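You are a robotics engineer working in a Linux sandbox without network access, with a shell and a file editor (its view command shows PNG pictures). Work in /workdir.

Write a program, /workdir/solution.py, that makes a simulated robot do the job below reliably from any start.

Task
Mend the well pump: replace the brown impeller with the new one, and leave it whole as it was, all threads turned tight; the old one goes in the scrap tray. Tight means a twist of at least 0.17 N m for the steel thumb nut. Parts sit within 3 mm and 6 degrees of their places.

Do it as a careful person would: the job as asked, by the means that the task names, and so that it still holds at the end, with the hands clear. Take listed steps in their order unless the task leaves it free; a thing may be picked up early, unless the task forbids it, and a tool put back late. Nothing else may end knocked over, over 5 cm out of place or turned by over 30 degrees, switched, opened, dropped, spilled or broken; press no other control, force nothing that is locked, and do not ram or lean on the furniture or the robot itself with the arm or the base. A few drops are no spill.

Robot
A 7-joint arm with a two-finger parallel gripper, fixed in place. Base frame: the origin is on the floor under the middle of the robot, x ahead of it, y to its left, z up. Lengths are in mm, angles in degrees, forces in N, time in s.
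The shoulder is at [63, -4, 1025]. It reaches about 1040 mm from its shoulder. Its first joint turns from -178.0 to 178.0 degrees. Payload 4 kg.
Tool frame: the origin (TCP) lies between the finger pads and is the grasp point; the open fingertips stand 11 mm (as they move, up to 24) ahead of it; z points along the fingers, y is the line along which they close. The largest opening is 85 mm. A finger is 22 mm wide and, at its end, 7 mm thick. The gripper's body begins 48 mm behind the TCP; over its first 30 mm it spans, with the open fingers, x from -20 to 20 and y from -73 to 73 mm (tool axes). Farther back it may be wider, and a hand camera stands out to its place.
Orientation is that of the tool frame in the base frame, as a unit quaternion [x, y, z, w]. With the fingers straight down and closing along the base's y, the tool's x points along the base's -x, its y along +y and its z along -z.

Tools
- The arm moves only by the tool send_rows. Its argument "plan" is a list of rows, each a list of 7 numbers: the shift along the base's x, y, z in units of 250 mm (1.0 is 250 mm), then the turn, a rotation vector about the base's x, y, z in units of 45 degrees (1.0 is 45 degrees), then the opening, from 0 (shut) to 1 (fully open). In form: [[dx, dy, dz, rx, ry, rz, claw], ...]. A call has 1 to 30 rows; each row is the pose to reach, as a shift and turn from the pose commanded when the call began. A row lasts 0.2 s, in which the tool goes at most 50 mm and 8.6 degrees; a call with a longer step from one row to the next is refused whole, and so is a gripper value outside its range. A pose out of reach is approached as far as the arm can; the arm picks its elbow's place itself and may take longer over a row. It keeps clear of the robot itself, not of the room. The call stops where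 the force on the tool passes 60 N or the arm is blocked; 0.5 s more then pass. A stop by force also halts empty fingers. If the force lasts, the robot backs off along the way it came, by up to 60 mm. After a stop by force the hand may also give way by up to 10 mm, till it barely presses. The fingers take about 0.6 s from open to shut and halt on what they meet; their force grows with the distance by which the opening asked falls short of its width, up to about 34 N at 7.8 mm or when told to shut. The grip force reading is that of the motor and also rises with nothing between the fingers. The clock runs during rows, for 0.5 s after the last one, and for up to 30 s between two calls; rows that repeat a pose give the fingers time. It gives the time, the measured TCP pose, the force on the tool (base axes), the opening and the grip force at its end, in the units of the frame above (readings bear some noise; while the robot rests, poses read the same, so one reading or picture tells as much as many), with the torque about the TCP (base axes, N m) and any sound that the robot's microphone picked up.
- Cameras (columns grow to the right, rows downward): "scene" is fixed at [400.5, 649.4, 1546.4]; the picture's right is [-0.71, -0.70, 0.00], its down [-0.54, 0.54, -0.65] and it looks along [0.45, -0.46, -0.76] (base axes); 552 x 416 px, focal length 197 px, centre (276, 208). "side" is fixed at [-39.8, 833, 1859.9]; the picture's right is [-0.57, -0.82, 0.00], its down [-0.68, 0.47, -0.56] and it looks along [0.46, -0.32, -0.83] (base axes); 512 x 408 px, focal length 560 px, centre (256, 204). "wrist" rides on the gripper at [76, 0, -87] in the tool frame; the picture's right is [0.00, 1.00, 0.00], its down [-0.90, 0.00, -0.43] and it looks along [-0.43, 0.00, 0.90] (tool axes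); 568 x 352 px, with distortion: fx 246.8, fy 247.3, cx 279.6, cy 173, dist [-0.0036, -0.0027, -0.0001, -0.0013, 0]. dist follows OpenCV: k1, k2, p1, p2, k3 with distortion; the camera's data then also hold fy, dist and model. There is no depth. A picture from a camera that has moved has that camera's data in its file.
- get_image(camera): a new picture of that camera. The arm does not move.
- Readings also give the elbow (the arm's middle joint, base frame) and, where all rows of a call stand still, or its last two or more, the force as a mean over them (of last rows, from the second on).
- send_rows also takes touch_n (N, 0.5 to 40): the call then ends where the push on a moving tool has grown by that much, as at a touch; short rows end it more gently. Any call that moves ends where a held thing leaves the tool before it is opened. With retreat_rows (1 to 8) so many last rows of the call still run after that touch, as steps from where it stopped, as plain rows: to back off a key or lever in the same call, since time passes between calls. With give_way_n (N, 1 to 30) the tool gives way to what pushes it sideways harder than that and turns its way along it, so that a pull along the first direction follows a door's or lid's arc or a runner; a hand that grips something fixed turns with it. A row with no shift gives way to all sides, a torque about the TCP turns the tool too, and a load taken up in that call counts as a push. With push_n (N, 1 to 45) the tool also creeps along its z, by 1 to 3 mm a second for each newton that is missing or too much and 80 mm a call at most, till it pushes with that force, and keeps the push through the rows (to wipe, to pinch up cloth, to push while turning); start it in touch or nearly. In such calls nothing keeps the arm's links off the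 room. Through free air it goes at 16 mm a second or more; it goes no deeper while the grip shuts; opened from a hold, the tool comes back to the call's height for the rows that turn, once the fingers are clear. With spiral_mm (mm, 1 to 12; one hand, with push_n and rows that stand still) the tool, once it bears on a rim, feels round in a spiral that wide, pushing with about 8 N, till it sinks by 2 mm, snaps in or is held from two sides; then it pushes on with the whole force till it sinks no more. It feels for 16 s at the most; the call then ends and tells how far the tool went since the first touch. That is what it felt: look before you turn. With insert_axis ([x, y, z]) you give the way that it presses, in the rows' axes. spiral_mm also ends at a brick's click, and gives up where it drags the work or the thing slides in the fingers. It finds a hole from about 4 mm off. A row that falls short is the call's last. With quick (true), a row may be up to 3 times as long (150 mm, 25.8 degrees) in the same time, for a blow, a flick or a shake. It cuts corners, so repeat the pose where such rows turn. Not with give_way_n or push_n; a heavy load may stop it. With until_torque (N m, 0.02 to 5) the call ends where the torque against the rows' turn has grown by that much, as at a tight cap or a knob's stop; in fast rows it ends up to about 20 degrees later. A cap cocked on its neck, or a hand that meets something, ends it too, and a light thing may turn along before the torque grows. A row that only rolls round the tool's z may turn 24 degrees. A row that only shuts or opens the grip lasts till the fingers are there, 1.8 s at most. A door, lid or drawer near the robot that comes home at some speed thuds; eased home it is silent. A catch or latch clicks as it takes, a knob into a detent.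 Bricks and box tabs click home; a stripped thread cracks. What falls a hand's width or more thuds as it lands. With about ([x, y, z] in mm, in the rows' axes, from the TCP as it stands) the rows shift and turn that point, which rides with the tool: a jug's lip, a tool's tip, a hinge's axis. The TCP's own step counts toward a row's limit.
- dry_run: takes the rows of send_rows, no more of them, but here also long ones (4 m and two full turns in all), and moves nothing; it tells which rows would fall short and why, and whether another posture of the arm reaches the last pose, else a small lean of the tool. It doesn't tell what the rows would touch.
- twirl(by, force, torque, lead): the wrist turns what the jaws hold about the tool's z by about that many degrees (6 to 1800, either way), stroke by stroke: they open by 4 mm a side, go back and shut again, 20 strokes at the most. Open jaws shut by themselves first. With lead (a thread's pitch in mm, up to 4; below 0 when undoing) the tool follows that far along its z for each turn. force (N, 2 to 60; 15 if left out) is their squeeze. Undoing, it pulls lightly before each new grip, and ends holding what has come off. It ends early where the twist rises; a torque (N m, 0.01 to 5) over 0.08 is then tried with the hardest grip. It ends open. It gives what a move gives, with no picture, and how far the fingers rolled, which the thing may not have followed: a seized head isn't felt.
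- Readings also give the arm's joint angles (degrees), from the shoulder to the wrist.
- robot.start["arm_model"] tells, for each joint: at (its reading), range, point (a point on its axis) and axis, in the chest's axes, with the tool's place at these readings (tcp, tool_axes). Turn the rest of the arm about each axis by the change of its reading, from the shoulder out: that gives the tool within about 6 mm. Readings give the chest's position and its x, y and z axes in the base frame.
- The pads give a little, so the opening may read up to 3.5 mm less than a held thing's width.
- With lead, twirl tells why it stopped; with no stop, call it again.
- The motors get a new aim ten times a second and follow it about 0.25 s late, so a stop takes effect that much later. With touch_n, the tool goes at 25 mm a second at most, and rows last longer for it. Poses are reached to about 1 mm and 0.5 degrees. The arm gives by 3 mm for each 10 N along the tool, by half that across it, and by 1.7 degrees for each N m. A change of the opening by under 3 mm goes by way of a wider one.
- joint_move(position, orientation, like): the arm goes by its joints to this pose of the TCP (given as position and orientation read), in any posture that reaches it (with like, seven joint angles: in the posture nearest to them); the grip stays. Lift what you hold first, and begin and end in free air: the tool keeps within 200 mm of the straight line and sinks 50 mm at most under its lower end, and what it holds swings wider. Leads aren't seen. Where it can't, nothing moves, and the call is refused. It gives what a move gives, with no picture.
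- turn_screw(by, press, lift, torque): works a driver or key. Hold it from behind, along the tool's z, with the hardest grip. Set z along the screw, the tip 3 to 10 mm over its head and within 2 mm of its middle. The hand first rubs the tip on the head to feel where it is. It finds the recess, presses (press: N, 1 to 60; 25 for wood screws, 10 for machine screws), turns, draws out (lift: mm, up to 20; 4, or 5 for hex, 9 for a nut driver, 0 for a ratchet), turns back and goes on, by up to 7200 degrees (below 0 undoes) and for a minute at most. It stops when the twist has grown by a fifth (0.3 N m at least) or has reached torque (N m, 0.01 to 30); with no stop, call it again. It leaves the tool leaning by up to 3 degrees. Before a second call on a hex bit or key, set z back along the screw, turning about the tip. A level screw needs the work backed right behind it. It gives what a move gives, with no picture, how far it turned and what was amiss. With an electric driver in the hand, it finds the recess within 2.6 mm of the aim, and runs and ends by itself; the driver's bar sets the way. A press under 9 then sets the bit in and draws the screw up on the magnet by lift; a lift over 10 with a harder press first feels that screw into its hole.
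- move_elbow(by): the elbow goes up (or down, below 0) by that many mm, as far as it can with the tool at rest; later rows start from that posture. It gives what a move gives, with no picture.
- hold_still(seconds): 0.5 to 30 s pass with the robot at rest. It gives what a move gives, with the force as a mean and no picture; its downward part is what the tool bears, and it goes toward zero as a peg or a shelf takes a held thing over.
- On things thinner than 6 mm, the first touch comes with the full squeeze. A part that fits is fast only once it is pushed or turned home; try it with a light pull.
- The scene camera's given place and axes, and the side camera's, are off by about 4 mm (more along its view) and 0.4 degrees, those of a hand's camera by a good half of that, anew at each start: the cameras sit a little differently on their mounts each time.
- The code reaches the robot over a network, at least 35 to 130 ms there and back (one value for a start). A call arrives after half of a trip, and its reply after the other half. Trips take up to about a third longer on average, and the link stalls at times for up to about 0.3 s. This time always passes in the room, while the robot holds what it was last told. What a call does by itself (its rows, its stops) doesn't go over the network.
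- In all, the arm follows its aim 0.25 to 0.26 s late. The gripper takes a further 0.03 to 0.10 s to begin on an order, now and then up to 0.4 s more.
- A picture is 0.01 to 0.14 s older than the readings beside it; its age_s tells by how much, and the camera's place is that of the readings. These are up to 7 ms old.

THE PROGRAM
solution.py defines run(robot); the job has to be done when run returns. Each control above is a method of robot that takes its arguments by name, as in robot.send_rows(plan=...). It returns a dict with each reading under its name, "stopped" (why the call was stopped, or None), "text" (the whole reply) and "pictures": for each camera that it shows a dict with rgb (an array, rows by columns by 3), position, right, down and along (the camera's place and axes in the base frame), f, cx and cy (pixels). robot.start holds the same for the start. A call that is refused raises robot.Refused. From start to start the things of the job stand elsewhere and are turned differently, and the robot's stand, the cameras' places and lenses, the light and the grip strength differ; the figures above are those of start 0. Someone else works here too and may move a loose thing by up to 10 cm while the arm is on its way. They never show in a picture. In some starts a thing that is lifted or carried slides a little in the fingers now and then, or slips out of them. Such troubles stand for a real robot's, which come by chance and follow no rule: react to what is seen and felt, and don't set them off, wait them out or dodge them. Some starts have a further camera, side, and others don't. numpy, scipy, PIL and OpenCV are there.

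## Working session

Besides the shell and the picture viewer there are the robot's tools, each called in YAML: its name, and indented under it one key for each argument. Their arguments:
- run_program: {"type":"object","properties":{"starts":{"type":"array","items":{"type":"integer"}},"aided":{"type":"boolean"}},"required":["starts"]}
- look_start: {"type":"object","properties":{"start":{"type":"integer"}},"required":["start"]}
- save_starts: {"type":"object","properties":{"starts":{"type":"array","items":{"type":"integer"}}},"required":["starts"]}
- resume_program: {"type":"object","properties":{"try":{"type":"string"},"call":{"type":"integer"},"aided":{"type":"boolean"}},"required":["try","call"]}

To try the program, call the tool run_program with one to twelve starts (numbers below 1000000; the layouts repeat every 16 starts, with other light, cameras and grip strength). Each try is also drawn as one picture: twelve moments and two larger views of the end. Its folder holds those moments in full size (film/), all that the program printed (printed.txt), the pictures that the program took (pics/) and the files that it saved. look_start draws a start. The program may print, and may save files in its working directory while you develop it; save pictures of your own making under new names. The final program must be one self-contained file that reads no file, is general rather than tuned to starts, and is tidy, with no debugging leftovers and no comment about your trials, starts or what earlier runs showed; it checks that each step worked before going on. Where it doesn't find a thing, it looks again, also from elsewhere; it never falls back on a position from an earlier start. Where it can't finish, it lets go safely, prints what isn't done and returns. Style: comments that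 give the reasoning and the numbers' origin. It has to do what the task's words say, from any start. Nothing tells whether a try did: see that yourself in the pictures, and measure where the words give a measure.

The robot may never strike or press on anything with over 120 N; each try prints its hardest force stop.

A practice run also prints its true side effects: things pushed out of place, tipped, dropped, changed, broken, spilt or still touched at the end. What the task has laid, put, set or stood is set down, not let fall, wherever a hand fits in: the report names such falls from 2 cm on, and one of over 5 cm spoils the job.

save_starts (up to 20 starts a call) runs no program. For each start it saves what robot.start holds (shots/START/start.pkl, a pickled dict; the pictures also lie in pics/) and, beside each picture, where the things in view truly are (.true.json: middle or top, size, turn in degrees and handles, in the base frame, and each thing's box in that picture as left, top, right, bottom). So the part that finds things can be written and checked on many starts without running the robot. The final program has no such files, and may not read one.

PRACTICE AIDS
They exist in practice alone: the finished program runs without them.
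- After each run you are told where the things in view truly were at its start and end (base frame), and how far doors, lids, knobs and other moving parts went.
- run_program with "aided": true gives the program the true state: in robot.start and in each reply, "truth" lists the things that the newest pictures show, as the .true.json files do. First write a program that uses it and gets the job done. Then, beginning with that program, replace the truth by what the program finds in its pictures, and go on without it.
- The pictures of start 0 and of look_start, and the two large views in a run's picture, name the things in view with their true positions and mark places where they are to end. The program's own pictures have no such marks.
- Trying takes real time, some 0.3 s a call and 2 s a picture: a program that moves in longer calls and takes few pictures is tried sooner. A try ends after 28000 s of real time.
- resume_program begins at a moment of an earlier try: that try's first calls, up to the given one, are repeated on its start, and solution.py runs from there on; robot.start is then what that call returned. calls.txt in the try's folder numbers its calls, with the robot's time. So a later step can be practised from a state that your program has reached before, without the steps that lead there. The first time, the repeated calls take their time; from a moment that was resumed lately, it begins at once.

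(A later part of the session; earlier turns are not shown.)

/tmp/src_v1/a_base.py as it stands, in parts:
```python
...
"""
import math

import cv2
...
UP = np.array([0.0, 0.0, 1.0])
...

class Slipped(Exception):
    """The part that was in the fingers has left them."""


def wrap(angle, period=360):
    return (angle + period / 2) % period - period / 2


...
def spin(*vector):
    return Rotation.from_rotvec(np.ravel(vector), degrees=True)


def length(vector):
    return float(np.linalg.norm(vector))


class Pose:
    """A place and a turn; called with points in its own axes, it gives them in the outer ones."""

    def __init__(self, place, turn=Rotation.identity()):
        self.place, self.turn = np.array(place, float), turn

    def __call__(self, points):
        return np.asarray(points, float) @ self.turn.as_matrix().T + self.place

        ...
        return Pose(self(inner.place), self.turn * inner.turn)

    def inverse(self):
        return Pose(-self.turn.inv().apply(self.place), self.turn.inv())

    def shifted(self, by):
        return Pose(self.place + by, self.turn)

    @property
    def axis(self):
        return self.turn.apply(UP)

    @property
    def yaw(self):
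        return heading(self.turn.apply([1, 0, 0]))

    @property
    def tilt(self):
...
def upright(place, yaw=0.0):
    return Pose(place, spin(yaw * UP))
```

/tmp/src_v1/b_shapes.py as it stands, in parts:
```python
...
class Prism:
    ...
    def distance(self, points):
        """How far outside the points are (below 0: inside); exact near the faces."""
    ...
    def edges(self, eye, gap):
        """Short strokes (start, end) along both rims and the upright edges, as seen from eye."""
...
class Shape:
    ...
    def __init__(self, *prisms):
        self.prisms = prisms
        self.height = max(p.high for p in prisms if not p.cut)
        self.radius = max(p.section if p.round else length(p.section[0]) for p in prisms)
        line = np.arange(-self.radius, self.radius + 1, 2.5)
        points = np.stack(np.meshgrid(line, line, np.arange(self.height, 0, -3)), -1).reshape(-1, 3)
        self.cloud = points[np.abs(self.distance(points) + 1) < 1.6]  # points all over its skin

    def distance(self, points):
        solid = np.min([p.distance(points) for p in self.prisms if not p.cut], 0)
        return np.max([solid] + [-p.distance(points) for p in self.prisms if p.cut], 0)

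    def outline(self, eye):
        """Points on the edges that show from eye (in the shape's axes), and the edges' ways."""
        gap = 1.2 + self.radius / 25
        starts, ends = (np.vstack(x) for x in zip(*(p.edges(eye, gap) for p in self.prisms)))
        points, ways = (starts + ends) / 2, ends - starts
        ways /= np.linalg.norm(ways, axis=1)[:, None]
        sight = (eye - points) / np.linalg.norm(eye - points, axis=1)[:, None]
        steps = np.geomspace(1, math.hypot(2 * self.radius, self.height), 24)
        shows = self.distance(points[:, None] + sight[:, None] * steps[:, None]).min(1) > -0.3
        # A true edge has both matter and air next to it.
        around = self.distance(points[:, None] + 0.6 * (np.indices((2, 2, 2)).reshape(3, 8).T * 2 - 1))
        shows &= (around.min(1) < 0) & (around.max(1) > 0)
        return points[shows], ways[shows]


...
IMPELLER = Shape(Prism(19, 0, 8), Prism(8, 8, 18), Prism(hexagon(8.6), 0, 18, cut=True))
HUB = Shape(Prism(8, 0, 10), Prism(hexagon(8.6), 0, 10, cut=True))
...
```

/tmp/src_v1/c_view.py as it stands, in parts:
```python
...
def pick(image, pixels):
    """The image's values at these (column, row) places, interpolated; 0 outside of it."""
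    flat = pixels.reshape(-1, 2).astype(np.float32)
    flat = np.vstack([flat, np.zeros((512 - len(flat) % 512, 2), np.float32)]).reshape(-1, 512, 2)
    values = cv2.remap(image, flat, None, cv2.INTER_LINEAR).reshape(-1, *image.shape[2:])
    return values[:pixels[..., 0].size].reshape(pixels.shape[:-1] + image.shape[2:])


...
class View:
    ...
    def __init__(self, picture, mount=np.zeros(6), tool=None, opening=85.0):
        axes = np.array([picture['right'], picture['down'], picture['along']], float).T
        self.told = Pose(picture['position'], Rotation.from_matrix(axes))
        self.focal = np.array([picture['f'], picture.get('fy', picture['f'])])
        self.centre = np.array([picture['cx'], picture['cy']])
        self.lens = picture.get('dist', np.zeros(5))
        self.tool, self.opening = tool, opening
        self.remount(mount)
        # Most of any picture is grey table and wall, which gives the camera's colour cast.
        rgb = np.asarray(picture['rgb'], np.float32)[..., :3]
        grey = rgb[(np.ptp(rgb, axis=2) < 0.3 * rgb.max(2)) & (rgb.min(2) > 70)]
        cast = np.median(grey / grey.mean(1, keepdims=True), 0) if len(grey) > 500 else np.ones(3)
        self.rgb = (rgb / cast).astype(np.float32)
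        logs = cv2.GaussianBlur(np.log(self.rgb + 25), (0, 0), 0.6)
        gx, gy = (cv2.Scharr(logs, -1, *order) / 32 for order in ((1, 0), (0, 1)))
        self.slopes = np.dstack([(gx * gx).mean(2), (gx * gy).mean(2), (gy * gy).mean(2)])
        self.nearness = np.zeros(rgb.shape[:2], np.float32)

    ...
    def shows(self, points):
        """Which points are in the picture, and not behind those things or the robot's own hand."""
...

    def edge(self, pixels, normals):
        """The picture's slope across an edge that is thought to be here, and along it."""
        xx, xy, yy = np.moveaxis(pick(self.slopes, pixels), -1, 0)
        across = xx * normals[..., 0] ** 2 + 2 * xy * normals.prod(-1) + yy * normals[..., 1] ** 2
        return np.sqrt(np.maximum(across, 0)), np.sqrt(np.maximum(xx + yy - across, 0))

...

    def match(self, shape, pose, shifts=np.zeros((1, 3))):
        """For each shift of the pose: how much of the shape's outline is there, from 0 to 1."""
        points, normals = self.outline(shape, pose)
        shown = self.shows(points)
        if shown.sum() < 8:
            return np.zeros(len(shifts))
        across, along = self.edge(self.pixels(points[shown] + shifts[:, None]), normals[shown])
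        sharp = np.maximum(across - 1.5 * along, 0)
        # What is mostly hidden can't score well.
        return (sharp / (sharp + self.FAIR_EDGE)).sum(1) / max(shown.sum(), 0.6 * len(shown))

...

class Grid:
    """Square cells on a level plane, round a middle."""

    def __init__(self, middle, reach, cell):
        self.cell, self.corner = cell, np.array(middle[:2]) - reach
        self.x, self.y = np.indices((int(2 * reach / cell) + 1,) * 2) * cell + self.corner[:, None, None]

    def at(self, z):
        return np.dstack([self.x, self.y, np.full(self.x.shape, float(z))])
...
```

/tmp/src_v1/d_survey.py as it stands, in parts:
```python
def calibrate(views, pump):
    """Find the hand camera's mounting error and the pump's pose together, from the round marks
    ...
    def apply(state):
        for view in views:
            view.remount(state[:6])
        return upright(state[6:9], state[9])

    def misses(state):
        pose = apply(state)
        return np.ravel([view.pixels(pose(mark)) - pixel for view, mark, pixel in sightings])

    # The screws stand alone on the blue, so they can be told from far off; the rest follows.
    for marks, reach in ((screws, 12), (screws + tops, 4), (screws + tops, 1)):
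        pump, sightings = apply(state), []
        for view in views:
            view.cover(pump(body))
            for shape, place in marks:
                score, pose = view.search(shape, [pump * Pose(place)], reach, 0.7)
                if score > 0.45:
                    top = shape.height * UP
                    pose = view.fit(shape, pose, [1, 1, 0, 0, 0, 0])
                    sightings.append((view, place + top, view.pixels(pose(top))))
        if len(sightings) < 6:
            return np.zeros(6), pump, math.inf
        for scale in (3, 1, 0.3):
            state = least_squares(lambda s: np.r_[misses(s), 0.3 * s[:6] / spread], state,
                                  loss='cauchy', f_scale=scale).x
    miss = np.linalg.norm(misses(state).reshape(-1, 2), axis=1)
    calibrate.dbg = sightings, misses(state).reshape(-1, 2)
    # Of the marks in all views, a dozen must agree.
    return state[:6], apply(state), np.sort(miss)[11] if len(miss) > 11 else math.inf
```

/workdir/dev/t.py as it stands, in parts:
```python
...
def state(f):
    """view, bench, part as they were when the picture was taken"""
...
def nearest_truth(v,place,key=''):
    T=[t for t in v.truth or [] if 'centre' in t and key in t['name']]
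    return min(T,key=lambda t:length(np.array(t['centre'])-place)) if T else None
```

```bash
cd /workdir && cat src/z_dev.py dev/t.py dev/lg.sh dev/mont.py; cat /tmp/t15.py
```

```text
# ======== development logging (not part of the final program)
import pickle, sys, traceback
np.set_printoptions(suppress=True, precision=2, linewidth=250)
def _log(*a): print(*a, file=open('log.txt', 'a'))
def _stack():
    f, names = sys._getframe(2), []
    while f:
        if isinstance(f.f_locals.get('self'), (Job, Hand)) and not f.f_code.co_name.startswith(('_', '<')): names.append(f.f_code.co_name)
        f = f.f_back
    return [n for n in names[::-1] if n not in ('run', 'strip', 'carry')]
_SKIP = ('time', 'position', 'orientation', 'ft_', 'opening', 'grip_force', 'joint angles', 'elbow', 'chest', 'joints allow', 'truth', 'stopped', 'mean force')
class _Robot:
    def __init__(s, r): s.r, s.start, s.Refused, s.n, s.calls, s.now = r, r.start, r.Refused, 0, 0, r.start
    def __getattr__(s, name):
        def call(**kw):
            r = getattr(s.r, name)(**kw); s.calls += 1; st = _stack(); job = _Robot.job
            if name == 'get_image':
                d = dict(r); d['arm'] = {k: v for k, v in s.now.items() if k not in ('pictures', 'truth')}; d['mount'] = job.hand.mount.copy(); d['stack'] = st
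                pq = lambda p: None if p is None else (p.place, p.turn.as_quat())
                if job.bench:
                    d['pump'] = pq(job.bench.pump); d['top'] = np.packbits(job.bench.top)
                    d['things'] = [(t.name, t.colour, pq(t.pose), pq(t.seat), pq(t.held), t is job.hand.load) for t in job.bench.things]
                f, part = sys._getframe(1), None
                while f and part is None: part = f.f_locals.get('part'); f = f.f_back
                d['part'] = job.bench.things.index(part) if job.bench and part in job.bench.things else None
                tag = [n for n in st if n not in ('look', 'look_for')]
                fn = f"{s.n:03d}_{tag[-1] if tag else ''}_{part.name.replace(' ', '') if part else ''}.pkl"; s.n += 1
                pickle.dump(d, open(fn, 'wb')); _log(f'#{s.calls} PIC', fn)
            else:
                s.now = r; t = Pose(r['position'], Rotation.from_quat(r['orientation']))
                _log(f'#{s.calls}', '>'.join(st[:-1] if name == 'send_rows' else st), f"t{r['time']:.0f}", r['position'], f"y{facing(t):.1f} l{180 - t.tilt:.1f}", 'F', r['ft_force'], 'Tz', r['ft_torque'][2], 'op', r['opening'],
                     {k: v for k, v in kw.items() if k != 'plan'} or '', (r['stopped'] or '').split('; the comm')[0])
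                for x in r['text'].split('\n'):
                    if not x.startswith(_SKIP): _log('    |', x)
            return r
        return call
def _short(x):
    if isinstance(x, Pose): return f'P({x.place} yaw {x.yaw:.1f} tilt {x.tilt:.1f})'
    if isinstance(x, (tuple, list)): return '(' + ', '.join(_short(i) for i in x) + ')'
    if isinstance(x, (float, np.floating)): return f'{x:.2f}'
    if isinstance(x, Part): return x.name
    return '' if isinstance(x, View) else str(x)
def _trace(owner, name):
    fn = owner[name] if isinstance(owner, dict) else getattr(owner, name)
    def g(*a, **k):
        parts = [x for x in a if isinstance(x, Part)]
        before = parts[0].held if parts else None
        if name in ('looks_like', 'settle_on') and sys._getframe(1).f_code.co_name == 'find': return fn(*a, **k)
        try: r = fn(*a, **k)
        except Exception as e:
            _log('  !!', name, _short(parts), repr(e)); raise
        _log('  ==', name, _short(parts), '->', _short(r), *(['was', _short(before), 'seen', _short(a[0].dbg)] if name == 'feel_of' else []))
        return r
    if isinstance(owner, dict): owner[name] = g
    else: setattr(owner, name, g)
for _n in ('spot_pump', 'calibrate'): _trace(globals(), _n)
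for _n in ('touch_height', 'feel_of', 'grip', 'set_down', 'lower_onto', 'tighten', 'pulls_free', 'seek', 'fetch', 'touch', 'refit', 'screw_on', 'screw_off', 'scrap'): _trace(Job, _n)
for _n in ('find', 'find_tray', 'parking', 'looks_like', 'settle_on'): _trace(Bench, _n)
_trace(Hand, 'twist_felt')
_init, _run = Job.__init__, run
def _init2(self, robot): _Robot.job = self; _init(self, robot)
Job.__init__ = _init2
def run(robot):
    try: _run(_Robot(robot))
    except Exception: print(traceback.format_exc()[-900:]); _log(traceback.format_exc())
import sys,glob,pickle,time,json,numpy as np,cv2
from scipy.spatial.transform import Rotation
for _f in sorted(glob.glob('/workdir/src/[a-y]_*.py')): exec(compile(open(_f).read(),_f,'exec'))
np.set_printoptions(suppress=True,precision=2,linewidth=200)
def ld(f,mount=np.zeros(6)):
    r=pickle.load(open(f,'rb')); a=r.get('arm'); p=r['pictures']['wrist']
    if a: tool=Pose(a['position'],Rotation.from_quat(a['orientation'])); op=a['opening']
    else: tool=None; op=85
    v=View(p,mount,tool,op); v.truth=r.get('truth'); v.raw=p['rgb']; v.arm=a; v.file=f
    if tool is None:
        c=Pose([76,0,-87],Rotation.from_matrix(np.array([[0,1,0],[-.9,0,-.43],[-.43,0,.9]]).T)); v.tool=v.told*c.inverse()
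    return v
def truth(k):
    T={}
    for f in glob.glob(f'/workdir/shots/{k%16}/pics/*.true.json'):
        j=json.load(open(f)); j=j if isinstance(j,list) else j.get('things',j.get('truth'))
        for t in j: T.setdefault(t['name'],t)
    return T
def sheet(ims,cols=4,out='/tmp/m.png'):
    ims=list(ims)
    while len(ims)%cols: ims.append(ims[0]*0)
    cv2.imwrite(out,np.vstack([np.hstack(ims[i:i+cols]) for i in range(0,len(ims),cols)])[...,::-1])
def crop(v,items,half=70,size=320,label='',at=None):
    if at is None: at=items[0][1]([0,0,items[0][0].height/2])
    c=v.pixels(at); s=size/(2*half)
    M=np.array([[-s,0,size/2+s*c[0]],[0,-s,size/2+s*c[1]]])
    im=cv2.warpAffine(v.raw,M,(size,size),flags=cv2.INTER_CUBIC)
    for shape,pose in items:
        pts,n=v.outline(shape,pose); sh=v.shows(pts)
        for p,ok in zip(v.pixels(pts)@M[:,:2].T+M[:,2],sh):
            x,y=int(round(p[0])),int(round(p[1]))
            if 0<=x<size and 0<=y<size: im[y:y+2,x:x+2]=(0,255,0) if ok else (255,0,255)
    cv2.putText(im,label,(3,12),0,.4,(255,255,0)); return im
def unq(x): return None if x is None else Pose(x[0],Rotation.from_quat(x[1]))
SH={'nut':NUT,'head':HEAD,'sleeve':SLEEVE,'diffuser':DIFFUSER,'impeller':IMPELLER,'new impeller':IMPELLER,'scrap tray':TRAY}
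class _Rb: pass
def state(f):
    """view, bench, part as they were when the picture was taken"""
    r=pickle.load(open(f,'rb')); v=ld(f,r['mount']); v.stack=r['stack']
    if 'pump' not in r: return v,None,None
    rb=_Rb(); rb.start=pickle.load(open('/workdir/shots/0/start.pkl','rb')); H=Hand(rb); H.now=r['arm']; H.aim=H.pose
    B=Bench(unq(r['pump']),H); B.top=np.unpackbits(r['top'])[:B.top.size].reshape(B.top.shape)>0
    for n,c,p,s,h,l in r['things']:
        t=Part(n,SH[n],unq(s),c); t.pose=unq(p); t.held=unq(h); B.things.append(t)
        if l: H.load=t
    part=None if r['part'] is None else B.things[r['part']]
    v.cover(B.skins(part)); return v,B,part
def nearest_truth(v,place,key=''):
    T=[t for t in v.truth or [] if 'centre' in t and key in t['name']]
    return min(T,key=lambda t:length(np.array(t['centre'])-place)) if T else None
#!/bin/sh
# lg.sh run from to : compact log between call numbers
awk -v a=$2 -v b=$3 '/^#/{n=substr($1,2)+0} n>=a&&n<=b' /workdir/runs/$1/log.txt | sed "s/stopped in row/STOP/; s/: the force on the tool changed by as much as was asked/ touch/; s/: the torque grew by the amount asked/ torque/; s/{'touch_n': \([0-9]*\)}/tn\1/; s/{'until_torque': \([0-9.]*\)}/ut\1/; s/>move / /; s/>fly / /; s/, /,/g; s/  *$//" | cut -c1-${4:-170}
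import sys,pickle
from PIL import Image, ImageDraw
# mont.py out scale cols rot files...
out,sc,cols,rot=sys.argv[1],float(sys.argv[2]),int(sys.argv[3]),int(sys.argv[4])
ims=[]
for f in sys.argv[5:]:
    if f.endswith('.pkl'): im=Image.fromarray(list(pickle.load(open(f,'rb'))['pictures'].values())[0]['rgb'])
    else: im=Image.open(f).convert('RGB')
    if rot: im=im.rotate(180)
    im=im.resize((int(im.width*sc),int(im.height*sc)),Image.LANCZOS); ImageDraw.Draw(im).text((3,3),f.split('/')[-1],fill=(255,255,0)); ims.append(im)
w=max(i.width for i in ims);h=max(i.height for i in ims)
M=Image.new('RGB',(w*cols,h*((len(ims)+cols-1)//cols)))
for k,i in enumerate(ims): M.paste(i,(k%cols*w,k//cols*h))
M.save(out)
exec(open('/workdir/dev/t.py').read())
def hand_balls(opening):
    half, tip = opening / 2, fingertip(opening)
    balls = [(0, y, -67, 22) for y in (-53, -27, 0, 27, 53)]
    balls += [(*(24 * level(angle)[:2]), -100, 22) for angle in range(0, 360, 45)] + [(-34, 0, -100, 22)]
    balls += [(58, 0, -96, 26), (82, 0, -96, 26), (60, 0, -125, 26)]
    balls += [(0, 0, z, 58) for z in (-170, -220, -270, -320)]
    for side in (-1, 1):
        balls += [(x, side * (half + 3.5), tip - back, 3.7) for x in (-7.5, 0, 7.5) for back in (3.7, 11, 18)]
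        balls += [(x, side * (half + 11), tip - back, 10) for x in (-6, 6) for back in (30, 42)]
        balls += [(0, side * (half + 18), -40, 20)]
    return np.array(balls, float)
ims=[]
for k in range(16):
    s=pickle.load(open(f'shots/{k}/start.pkl','rb')); tool=Pose(s['position'],Rotation.from_quat(s['orientation']))
    for cam in ('side','scene'):
        if cam not in s['pictures']: continue
        v=View(s['pictures'][cam]); c=tool([20,0,-90]); d=length(c-v.camera.place); px=v.pixels(c); res=v.focal[0]/d
        if not v.within(px) or res<0.42: continue
        S=2.0/res; M=np.array([[S,0,250-S*px[0]],[0,S,250-S*px[1]]])
        im=cv2.warpAffine(s['pictures'][cam]['rgb'],M,(500,500),flags=cv2.INTER_CUBIC); mask=np.zeros((500,500),np.uint8)
        for b in hand_balls(85):
            p=tool(b[:3]); q=M@np.r_[v.pixels(p),1]; r=b[3]*v.focal[0]/((p-v.camera.place)@v.camera.axis)*S
            cv2.circle(mask,tuple(int(x) for x in q),int(r),1,-1)
        im[cv2.morphologyEx(mask,cv2.MORPH_GRADIENT,np.ones((2,2)))>0]=(0,255,0)
        cv2.putText(im,f'{k} {cam} {res:.2f}',(3,14),0,.5,(255,255,0)); ims.append((res,im))
ims.sort(key=lambda x:-x[0]); sheet([i for r,i in ims[:8]],4)
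# rest poses of the head
from scipy.spatial import ConvexHull
g=np.stack(np.meshgrid(np.arange(-64,65,1.),np.arange(-29,30,1.),np.arange(.5,55,1.)),-1).reshape(-1,3); com=g[HEAD.distance(g)<0].mean(0); print('com',com)
rims=np.vstack([p.edges(np.array([0,0,1e3]),2)[0] for p in HEAD.prisms if not p.cut])
T,Sp=np.meshgrid(np.arange(0,181,2),np.arange(0,180,3),indexing='ij')
H=np.array([[-(spin(0,t,0)*spin(0,0,s)).apply(rims-com)[:,2].min() for s in Sp[0]] for t in T[:,0]])
m=(H<=ndimage.minimum_filter(H,5,mode=['nearest','wrap'])+1e-6)
print([(t,s,round(h,1)) for t,s,h in zip(T[m],Sp[m],H[m]) if 0<t<180])
```

```bash
cd /workdir && ls runs runs/010_start8 | head -80 | tr '\n' ' '; echo; ls shots/8/pics; python dev/mont.py /tmp/m.png 1.0 3 0 shots/0/pics/*side.png shots/8/pics/*side.png shots/2/pics/*side.png shots/5/pics/*side.png shots/13/pics/*side.png shots/14/pics/*side.png 2>&1 | tail -1
```

```text
runs: 002_start0 003_start0 004_start0 005_start0 006_start0 006_start1 006_start11 006_start12 006_start13 006_start14 006_start15 006_start2 006_start3 006_start4 006_start7 006_start8 007_start3 007_start5 008_start1 008_start14 008_start6 009_start1 009_start14 009_start6 010_start0 010_start1 010_start2 010_start3 010_start4 010_start5 010_start7 010_start8 011_start3  runs/010_start8: 000_find_pump_.pkl 001_find_pump_.pkl 002_survey_.pkl 003_survey_.pkl 004_survey_.pkl 005_survey_.pkl 006_touch_height_.pkl 007_take_nut.pkl 008_take_nut.pkl 009_vantages_nut.pkl 010_fetch_nut.pkl 011_fetch_nut.pkl 012_take_head.pkl 013_take_sleeve.pkl 014_take_diffuser.pkl 015_take_impeller.pkl 016_scrap_impeller.pkl 017_fetch_newimpeller.pkl 018_fetch_newimpeller.pkl 019_feel_of_newimpeller.pkl 020_refit_newimpeller.pkl 021_fetch_diffuser.pkl 022_fetch_diffuser.pkl 023_feel_of_diffuser.pkl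 024_refit_diffuser.pkl 025_fetch_sleeve.pkl 026_fetch_sleeve.pkl 027_vantages_sleeve.pkl 028_vantages_sleeve.pkl 029_vantages_sleeve.pkl 030_vantages_sleeve.pkl 031_vantages_sleeve.pkl 032_vantages_sleeve.pkl calls.txt film film.png log.txt pics printed.txt solution.py 
000_scene.json
000_scene.png
000_scene.true.json
000_side.json
000_side.png
000_side.true.json
000_wrist.json
000_wrist.png
000_wrist.true.json
```

View /tmp/m.png

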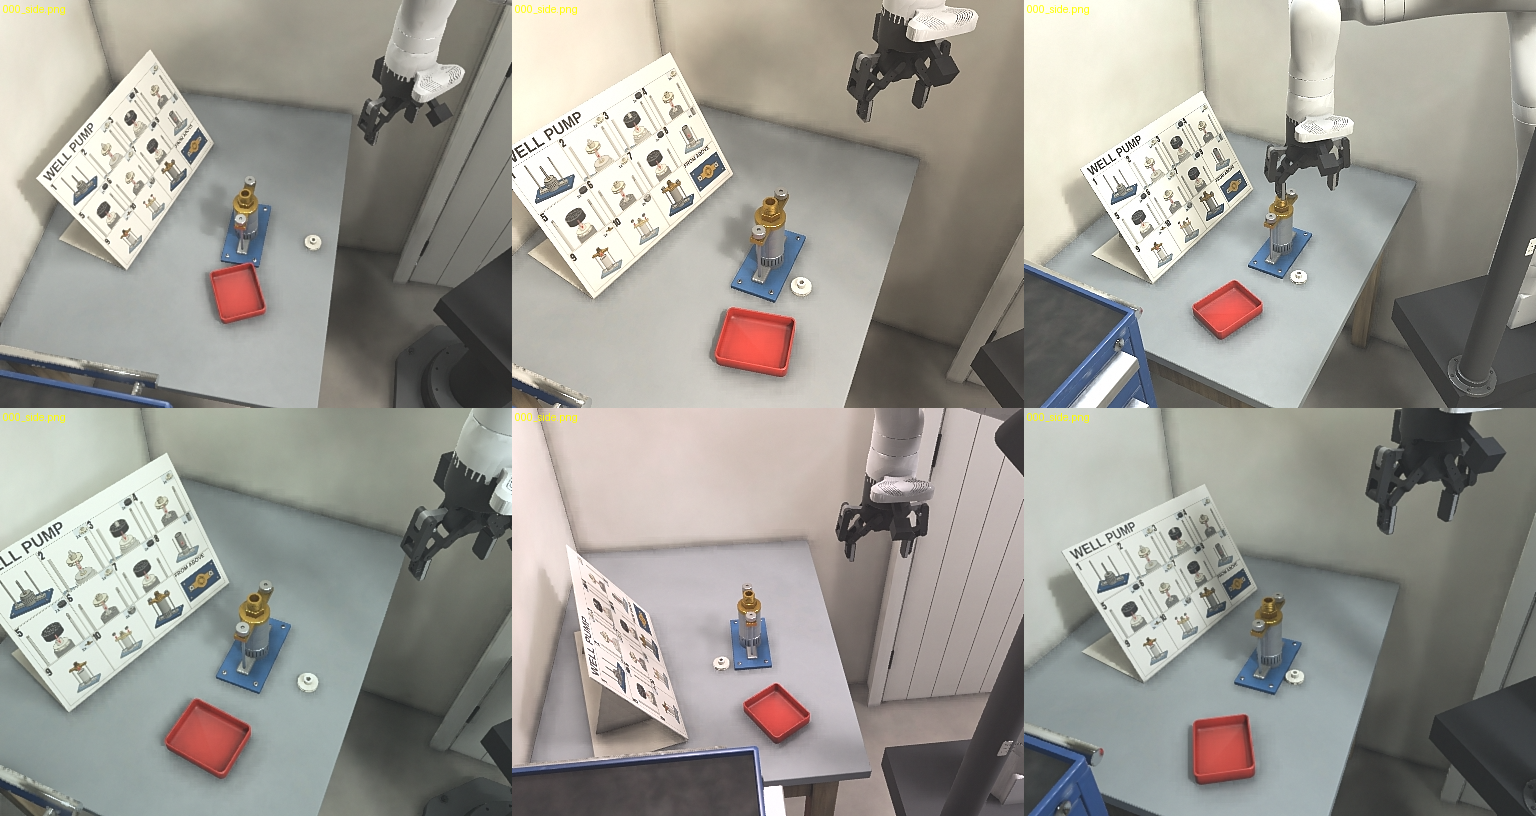

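```bash
cd /workdir && python - <<'E'
import re
def sub(f,a,b,n=1):
    s=open(f).read(); assert s.count(a)>=1,(f,a); open(f,'w').write(s.replace(a,b) if n==0 else s.replace(a,b,n))
f='src/a_base.py'
sub(f,'import math\n','import itertools\nimport math\n')
sub(f,'''class Slipped(Exception):
    """The part that was in the fingers has left them."""''','''class Lost(Exception):
    """The part that is being worked on has left the fingers, or is not where it was put."""''')
sub(f,'''class Pose:''','''def lattice(step, *reaches):
    """Shifts in even steps, up to the given reach along x, y and z."""
    lines = [np.arange(-int(reach / step), int(reach / step) + 1) * step for reach in reaches]
    return np.array(list(itertools.product(*lines)), float)


class Pose:''')
sub(f,'''    @property
    def axis(self):''','''    def turned(self, turn, about):
        return Pose(about, turn) * self.shifted(-about)

    @property
    def axis(self):''')
f='src/b_shapes.py'
sub(f,'''        self.cloud = points[np.abs(self.distance(points) + 1) < 1.6]  # points all over its skin
''','''        self.cloud = points[np.abs(self.distance(points) + 1) < 1.6]  # points all over its skin
        self.rims = np.vstack([p.edges(1e3 * UP, 6)[0] for p in prisms if not p.cut])
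        self.middle = self.height / 2 * UP
''')
sub(f,'''    def outline(self, eye):''','''    def resting(self, turn, place):
        """The pose, turned like this, on level ground with the middle over a place on that ground."""
        return Pose(place - [*turn.apply(self.middle)[:2], turn.apply(self.rims)[:, 2].min()], turn)

    def outline(self, eye):''')
s=open('src/c_view.py').read()
a=s.index('    def match(self, shape, pose'); b=s.index('class Grid:')
new='''    def match(self, shape, pose, shifts, rough=False):
        """For each shift of the pose: how much of the shape's outline is there, from 0 to 1."""
        points, normals = self.outline(shape, pose)
        shown = np.flatnonzero(self.shows(points))
        if len(shown) < 8:
            return np.zeros(len(shifts))
        used = shown[::max(1, len(shown) // 50)] if rough else shown
        across, along = self.edge(self.pixels(points[used] + shifts[:, None]), normals[used], rough)
        sharp = np.maximum(across - 1.5 * along, 0)
        # What is mostly hidden can't score well.
        return (sharp / (sharp + self.FAIR_EDGE)).mean(1) * min(1, len(shown) / (0.6 * len(points)))

    def pulls(self, shape, posed, amounts, window):
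        """For the outline's points at posed(amounts): how far off the nearest edge is, how well
        that is seen, and how the six amounts move them toward it (all in pixels)."""
        points, normals = self.outline(shape, posed(amounts))
        shown = self.shows(points)
        points, normals, offsets = points[shown], normals[shown], np.arange(-24, 25) / 4
        pixels = self.pixels(points)
        across, along = self.edge(pixels[:, None] + normals[:, None] * offsets[:, None], normals[:, None])
        across = ndimage.gaussian_filter1d(across, 1.6, axis=1)
        peaks = np.maximum(across - along, 0) * (across == ndimage.maximum_filter1d(across, 5, 1))
        peaks[:, np.abs(offsets) >= max(3, 1.2 * window)] = 0
        peaks = peaks / (peaks + self.FAIR_EDGE) * np.exp(-(offsets / window) ** 2 / 2)
        own = posed(amounts).inverse()(points)
        effect = np.stack([((self.pixels(posed(amounts + 0.01 * e)(own)) - pixels) * normals).sum(1)
                           for e in np.eye(6)], 1) / 0.01
        return offsets[peaks.argmax(1)], peaks.max(1), effect


def match(views, shape, pose):
    return search(views, shape, [pose], np.zeros((1, 3)))[0]


def search(views, shape, poses, shifts, rough=False):
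    """The best (match, pose) among these poses, each tried with all the shifts."""
    scores = np.mean([[view.match(shape, pose, shifts, rough) for pose in poses] for view in views], 0)
    which, where = np.unravel_index(scores.argmax(), scores.shape)
    return scores.max(), poses[which].shifted(shifts[where])


def fit(views, shape, pose, spread, axes=Rotation.identity(), rough=False):
    """Draw the outline onto the nearest edges. spread tells how far off the pose may be:
    three shifts and three turns (about the shape's middle) in the given axes."""
    def posed(amounts):
        shift, turn = (axes.apply(x) for x in np.reshape(amounts * spread, (2, 3)))
        return pose.turned(spin(turn), pose(shape.middle)).shifted(shift)

    amounts = np.zeros(6)
    for window in (5, 3.5) * rough + (2.5, 1.8, 1.3, 1.3):
        gaps, trust, effect = map(np.concatenate, zip(*(view.pulls(shape, posed, amounts, window) for view in views)))
        change = np.zeros(6)
        for _ in range(6):
            # Neighbouring points err alike, so each counts as good to only a pixel.
            weighted = effect.T * trust / (1 + ((gaps - effect @ change) / (window / 3)) ** 2)
            change = np.linalg.solve(weighted @ effect + np.eye(6), weighted @ gaps - amounts)
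        amounts += change
    return posed(amounts)


'''
s=s[:a]+new+s[b:]
s=s.replace('''    def edge(self, pixels, normals):
        """The picture's slope across an edge that is thought to be here, and along it."""
        xx, xy, yy = np.moveaxis(pick(self.slopes, pixels), -1, 0)''','''    def edge(self, pixels, normals, rough=False):
        """The picture's slope across an edge that is thought to be here, and along it."""
        xx, xy, yy = np.moveaxis(pick(self.rough_slopes if rough else self.slopes, pixels), -1, 0)''')
s=s.replace('''        self.nearness = np.zeros(rgb''','''        self.rough_slopes = cv2.GaussianBlur(self.slopes, (0, 0), 1.5)  # edges that count 2 or 3 pixels off
        self.nearness = np.zeros(rgb''')
open('src/c_view.py','w').write(s)
f='src/d_survey.py'
sub(f,"score, pose = view.search(shape, [pump * Pose(place)], reach, 0.7)","score, pose = search([view], shape, [pump * Pose(place)], lattice(0.7, reach, reach, 0))")
sub(f,"pose = view.fit(shape, pose, [1, 1, 0, 0, 0, 0])","pose = fit([view], shape, pose, [1, 1, 0, 0, 0, 0])")
sub(f,"    calibrate.dbg = sightings, misses(state).reshape(-1, 2)\n","")
E
cat > /tmp/t20.py <<'E'
exec(open('/workdir/dev/t.py').read())
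# bore yaw: on the table and in the hand, against the truth
def tb(view,pose):
    top = Pose((IMPELLER.height - HUB.height) * UP)
    turns = [pose * upright([0, 0, 0], yaw)*top for yaw in range(-30, 30, 2)]
    s, bore = search([view],HUB, turns, lattice(.4,.8,.8,0)); return s,bore.yaw
for f in sorted(glob.glob('runs/010*/*impeller.pkl')):
    if not ('fetch' in f or 'feel' in f): continue
    v,B,p=state(f)
    pose=p.pose or v.tool*p.held
    pose=search([v],IMPELLER,[pose],lattice(.5,3,3,0))[1]; pose=fit([v],IMPELLER,pose,[1,1,0,0,0,0])
    t=nearest_truth(v,pose.place,'impeller')
    if not t or length(np.array(t['centre'])-pose.place)>15: continue
    s,y=tb(v,pose)
    print(f[9:],'d%.0f'%length(v.camera.place-pose.place),'s%.2f'%s,'err %.0f'%wrap(y-t['yaw'],60))
E
python /tmp/t20.py
```

```text
start0/014_fetch_newimpeller.pkl d282 s0.47 err 23
start0/015_fetch_newimpeller.pkl d184 s0.52 err 1
start0/016_feel_of_newimpeller.pkl d144 s0.49 err 1
start1/021_fetch_newimpeller.pkl d281 s0.56 err -1
start1/022_fetch_newimpeller.pkl d185 s0.56 err 1
start1/023_feel_of_newimpeller.pkl d144 s0.37 err -1
start2/014_fetch_newimpeller.pkl d281 s0.45 err 5
start2/015_fetch_newimpeller.pkl d185 s0.46 err 3
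start2/016_feel_of_newimpeller.pkl d145 s0.38 err 2
start3/014_fetch_newimpeller.pkl d278 s0.58 err 1
start3/015_fetch_newimpeller.pkl d181 s0.62 err 1
start3/016_feel_of_newimpeller.pkl d143 s0.40 err -1
start4/014_fetch_newimpeller.pkl d277 s0.50 err 6
start4/015_fetch_newimpeller.pkl d181 s0.56 err -4
start4/016_feel_of_newimpeller.pkl d141 s0.31 err -1
start5/014_fetch_newimpeller.pkl d279 s0.56 err -1
start5/017_fetch_newimpeller.pkl d277 s0.57 err 3
start5/018_fetch_newimpeller.pkl d179 s0.56 err -5
start5/019_feel_of_newimpeller.pkl d139 s0.36 err -1
start7/014_fetch_newimpeller.pkl d280 s0.55 err 9
start7/015_fetch_newimpeller.pkl d182 s0.53 err -1
start7/016_feel_of_newimpeller.pkl d142 s0.44 err -2
start8/017_fetch_newimpeller.pkl d284 s0.46 err 3
start8/018_fetch_newimpeller.pkl d185 s0.54 err 3
start8/019_feel_of_newimpeller.pkl d147 s0.33 err -4
```

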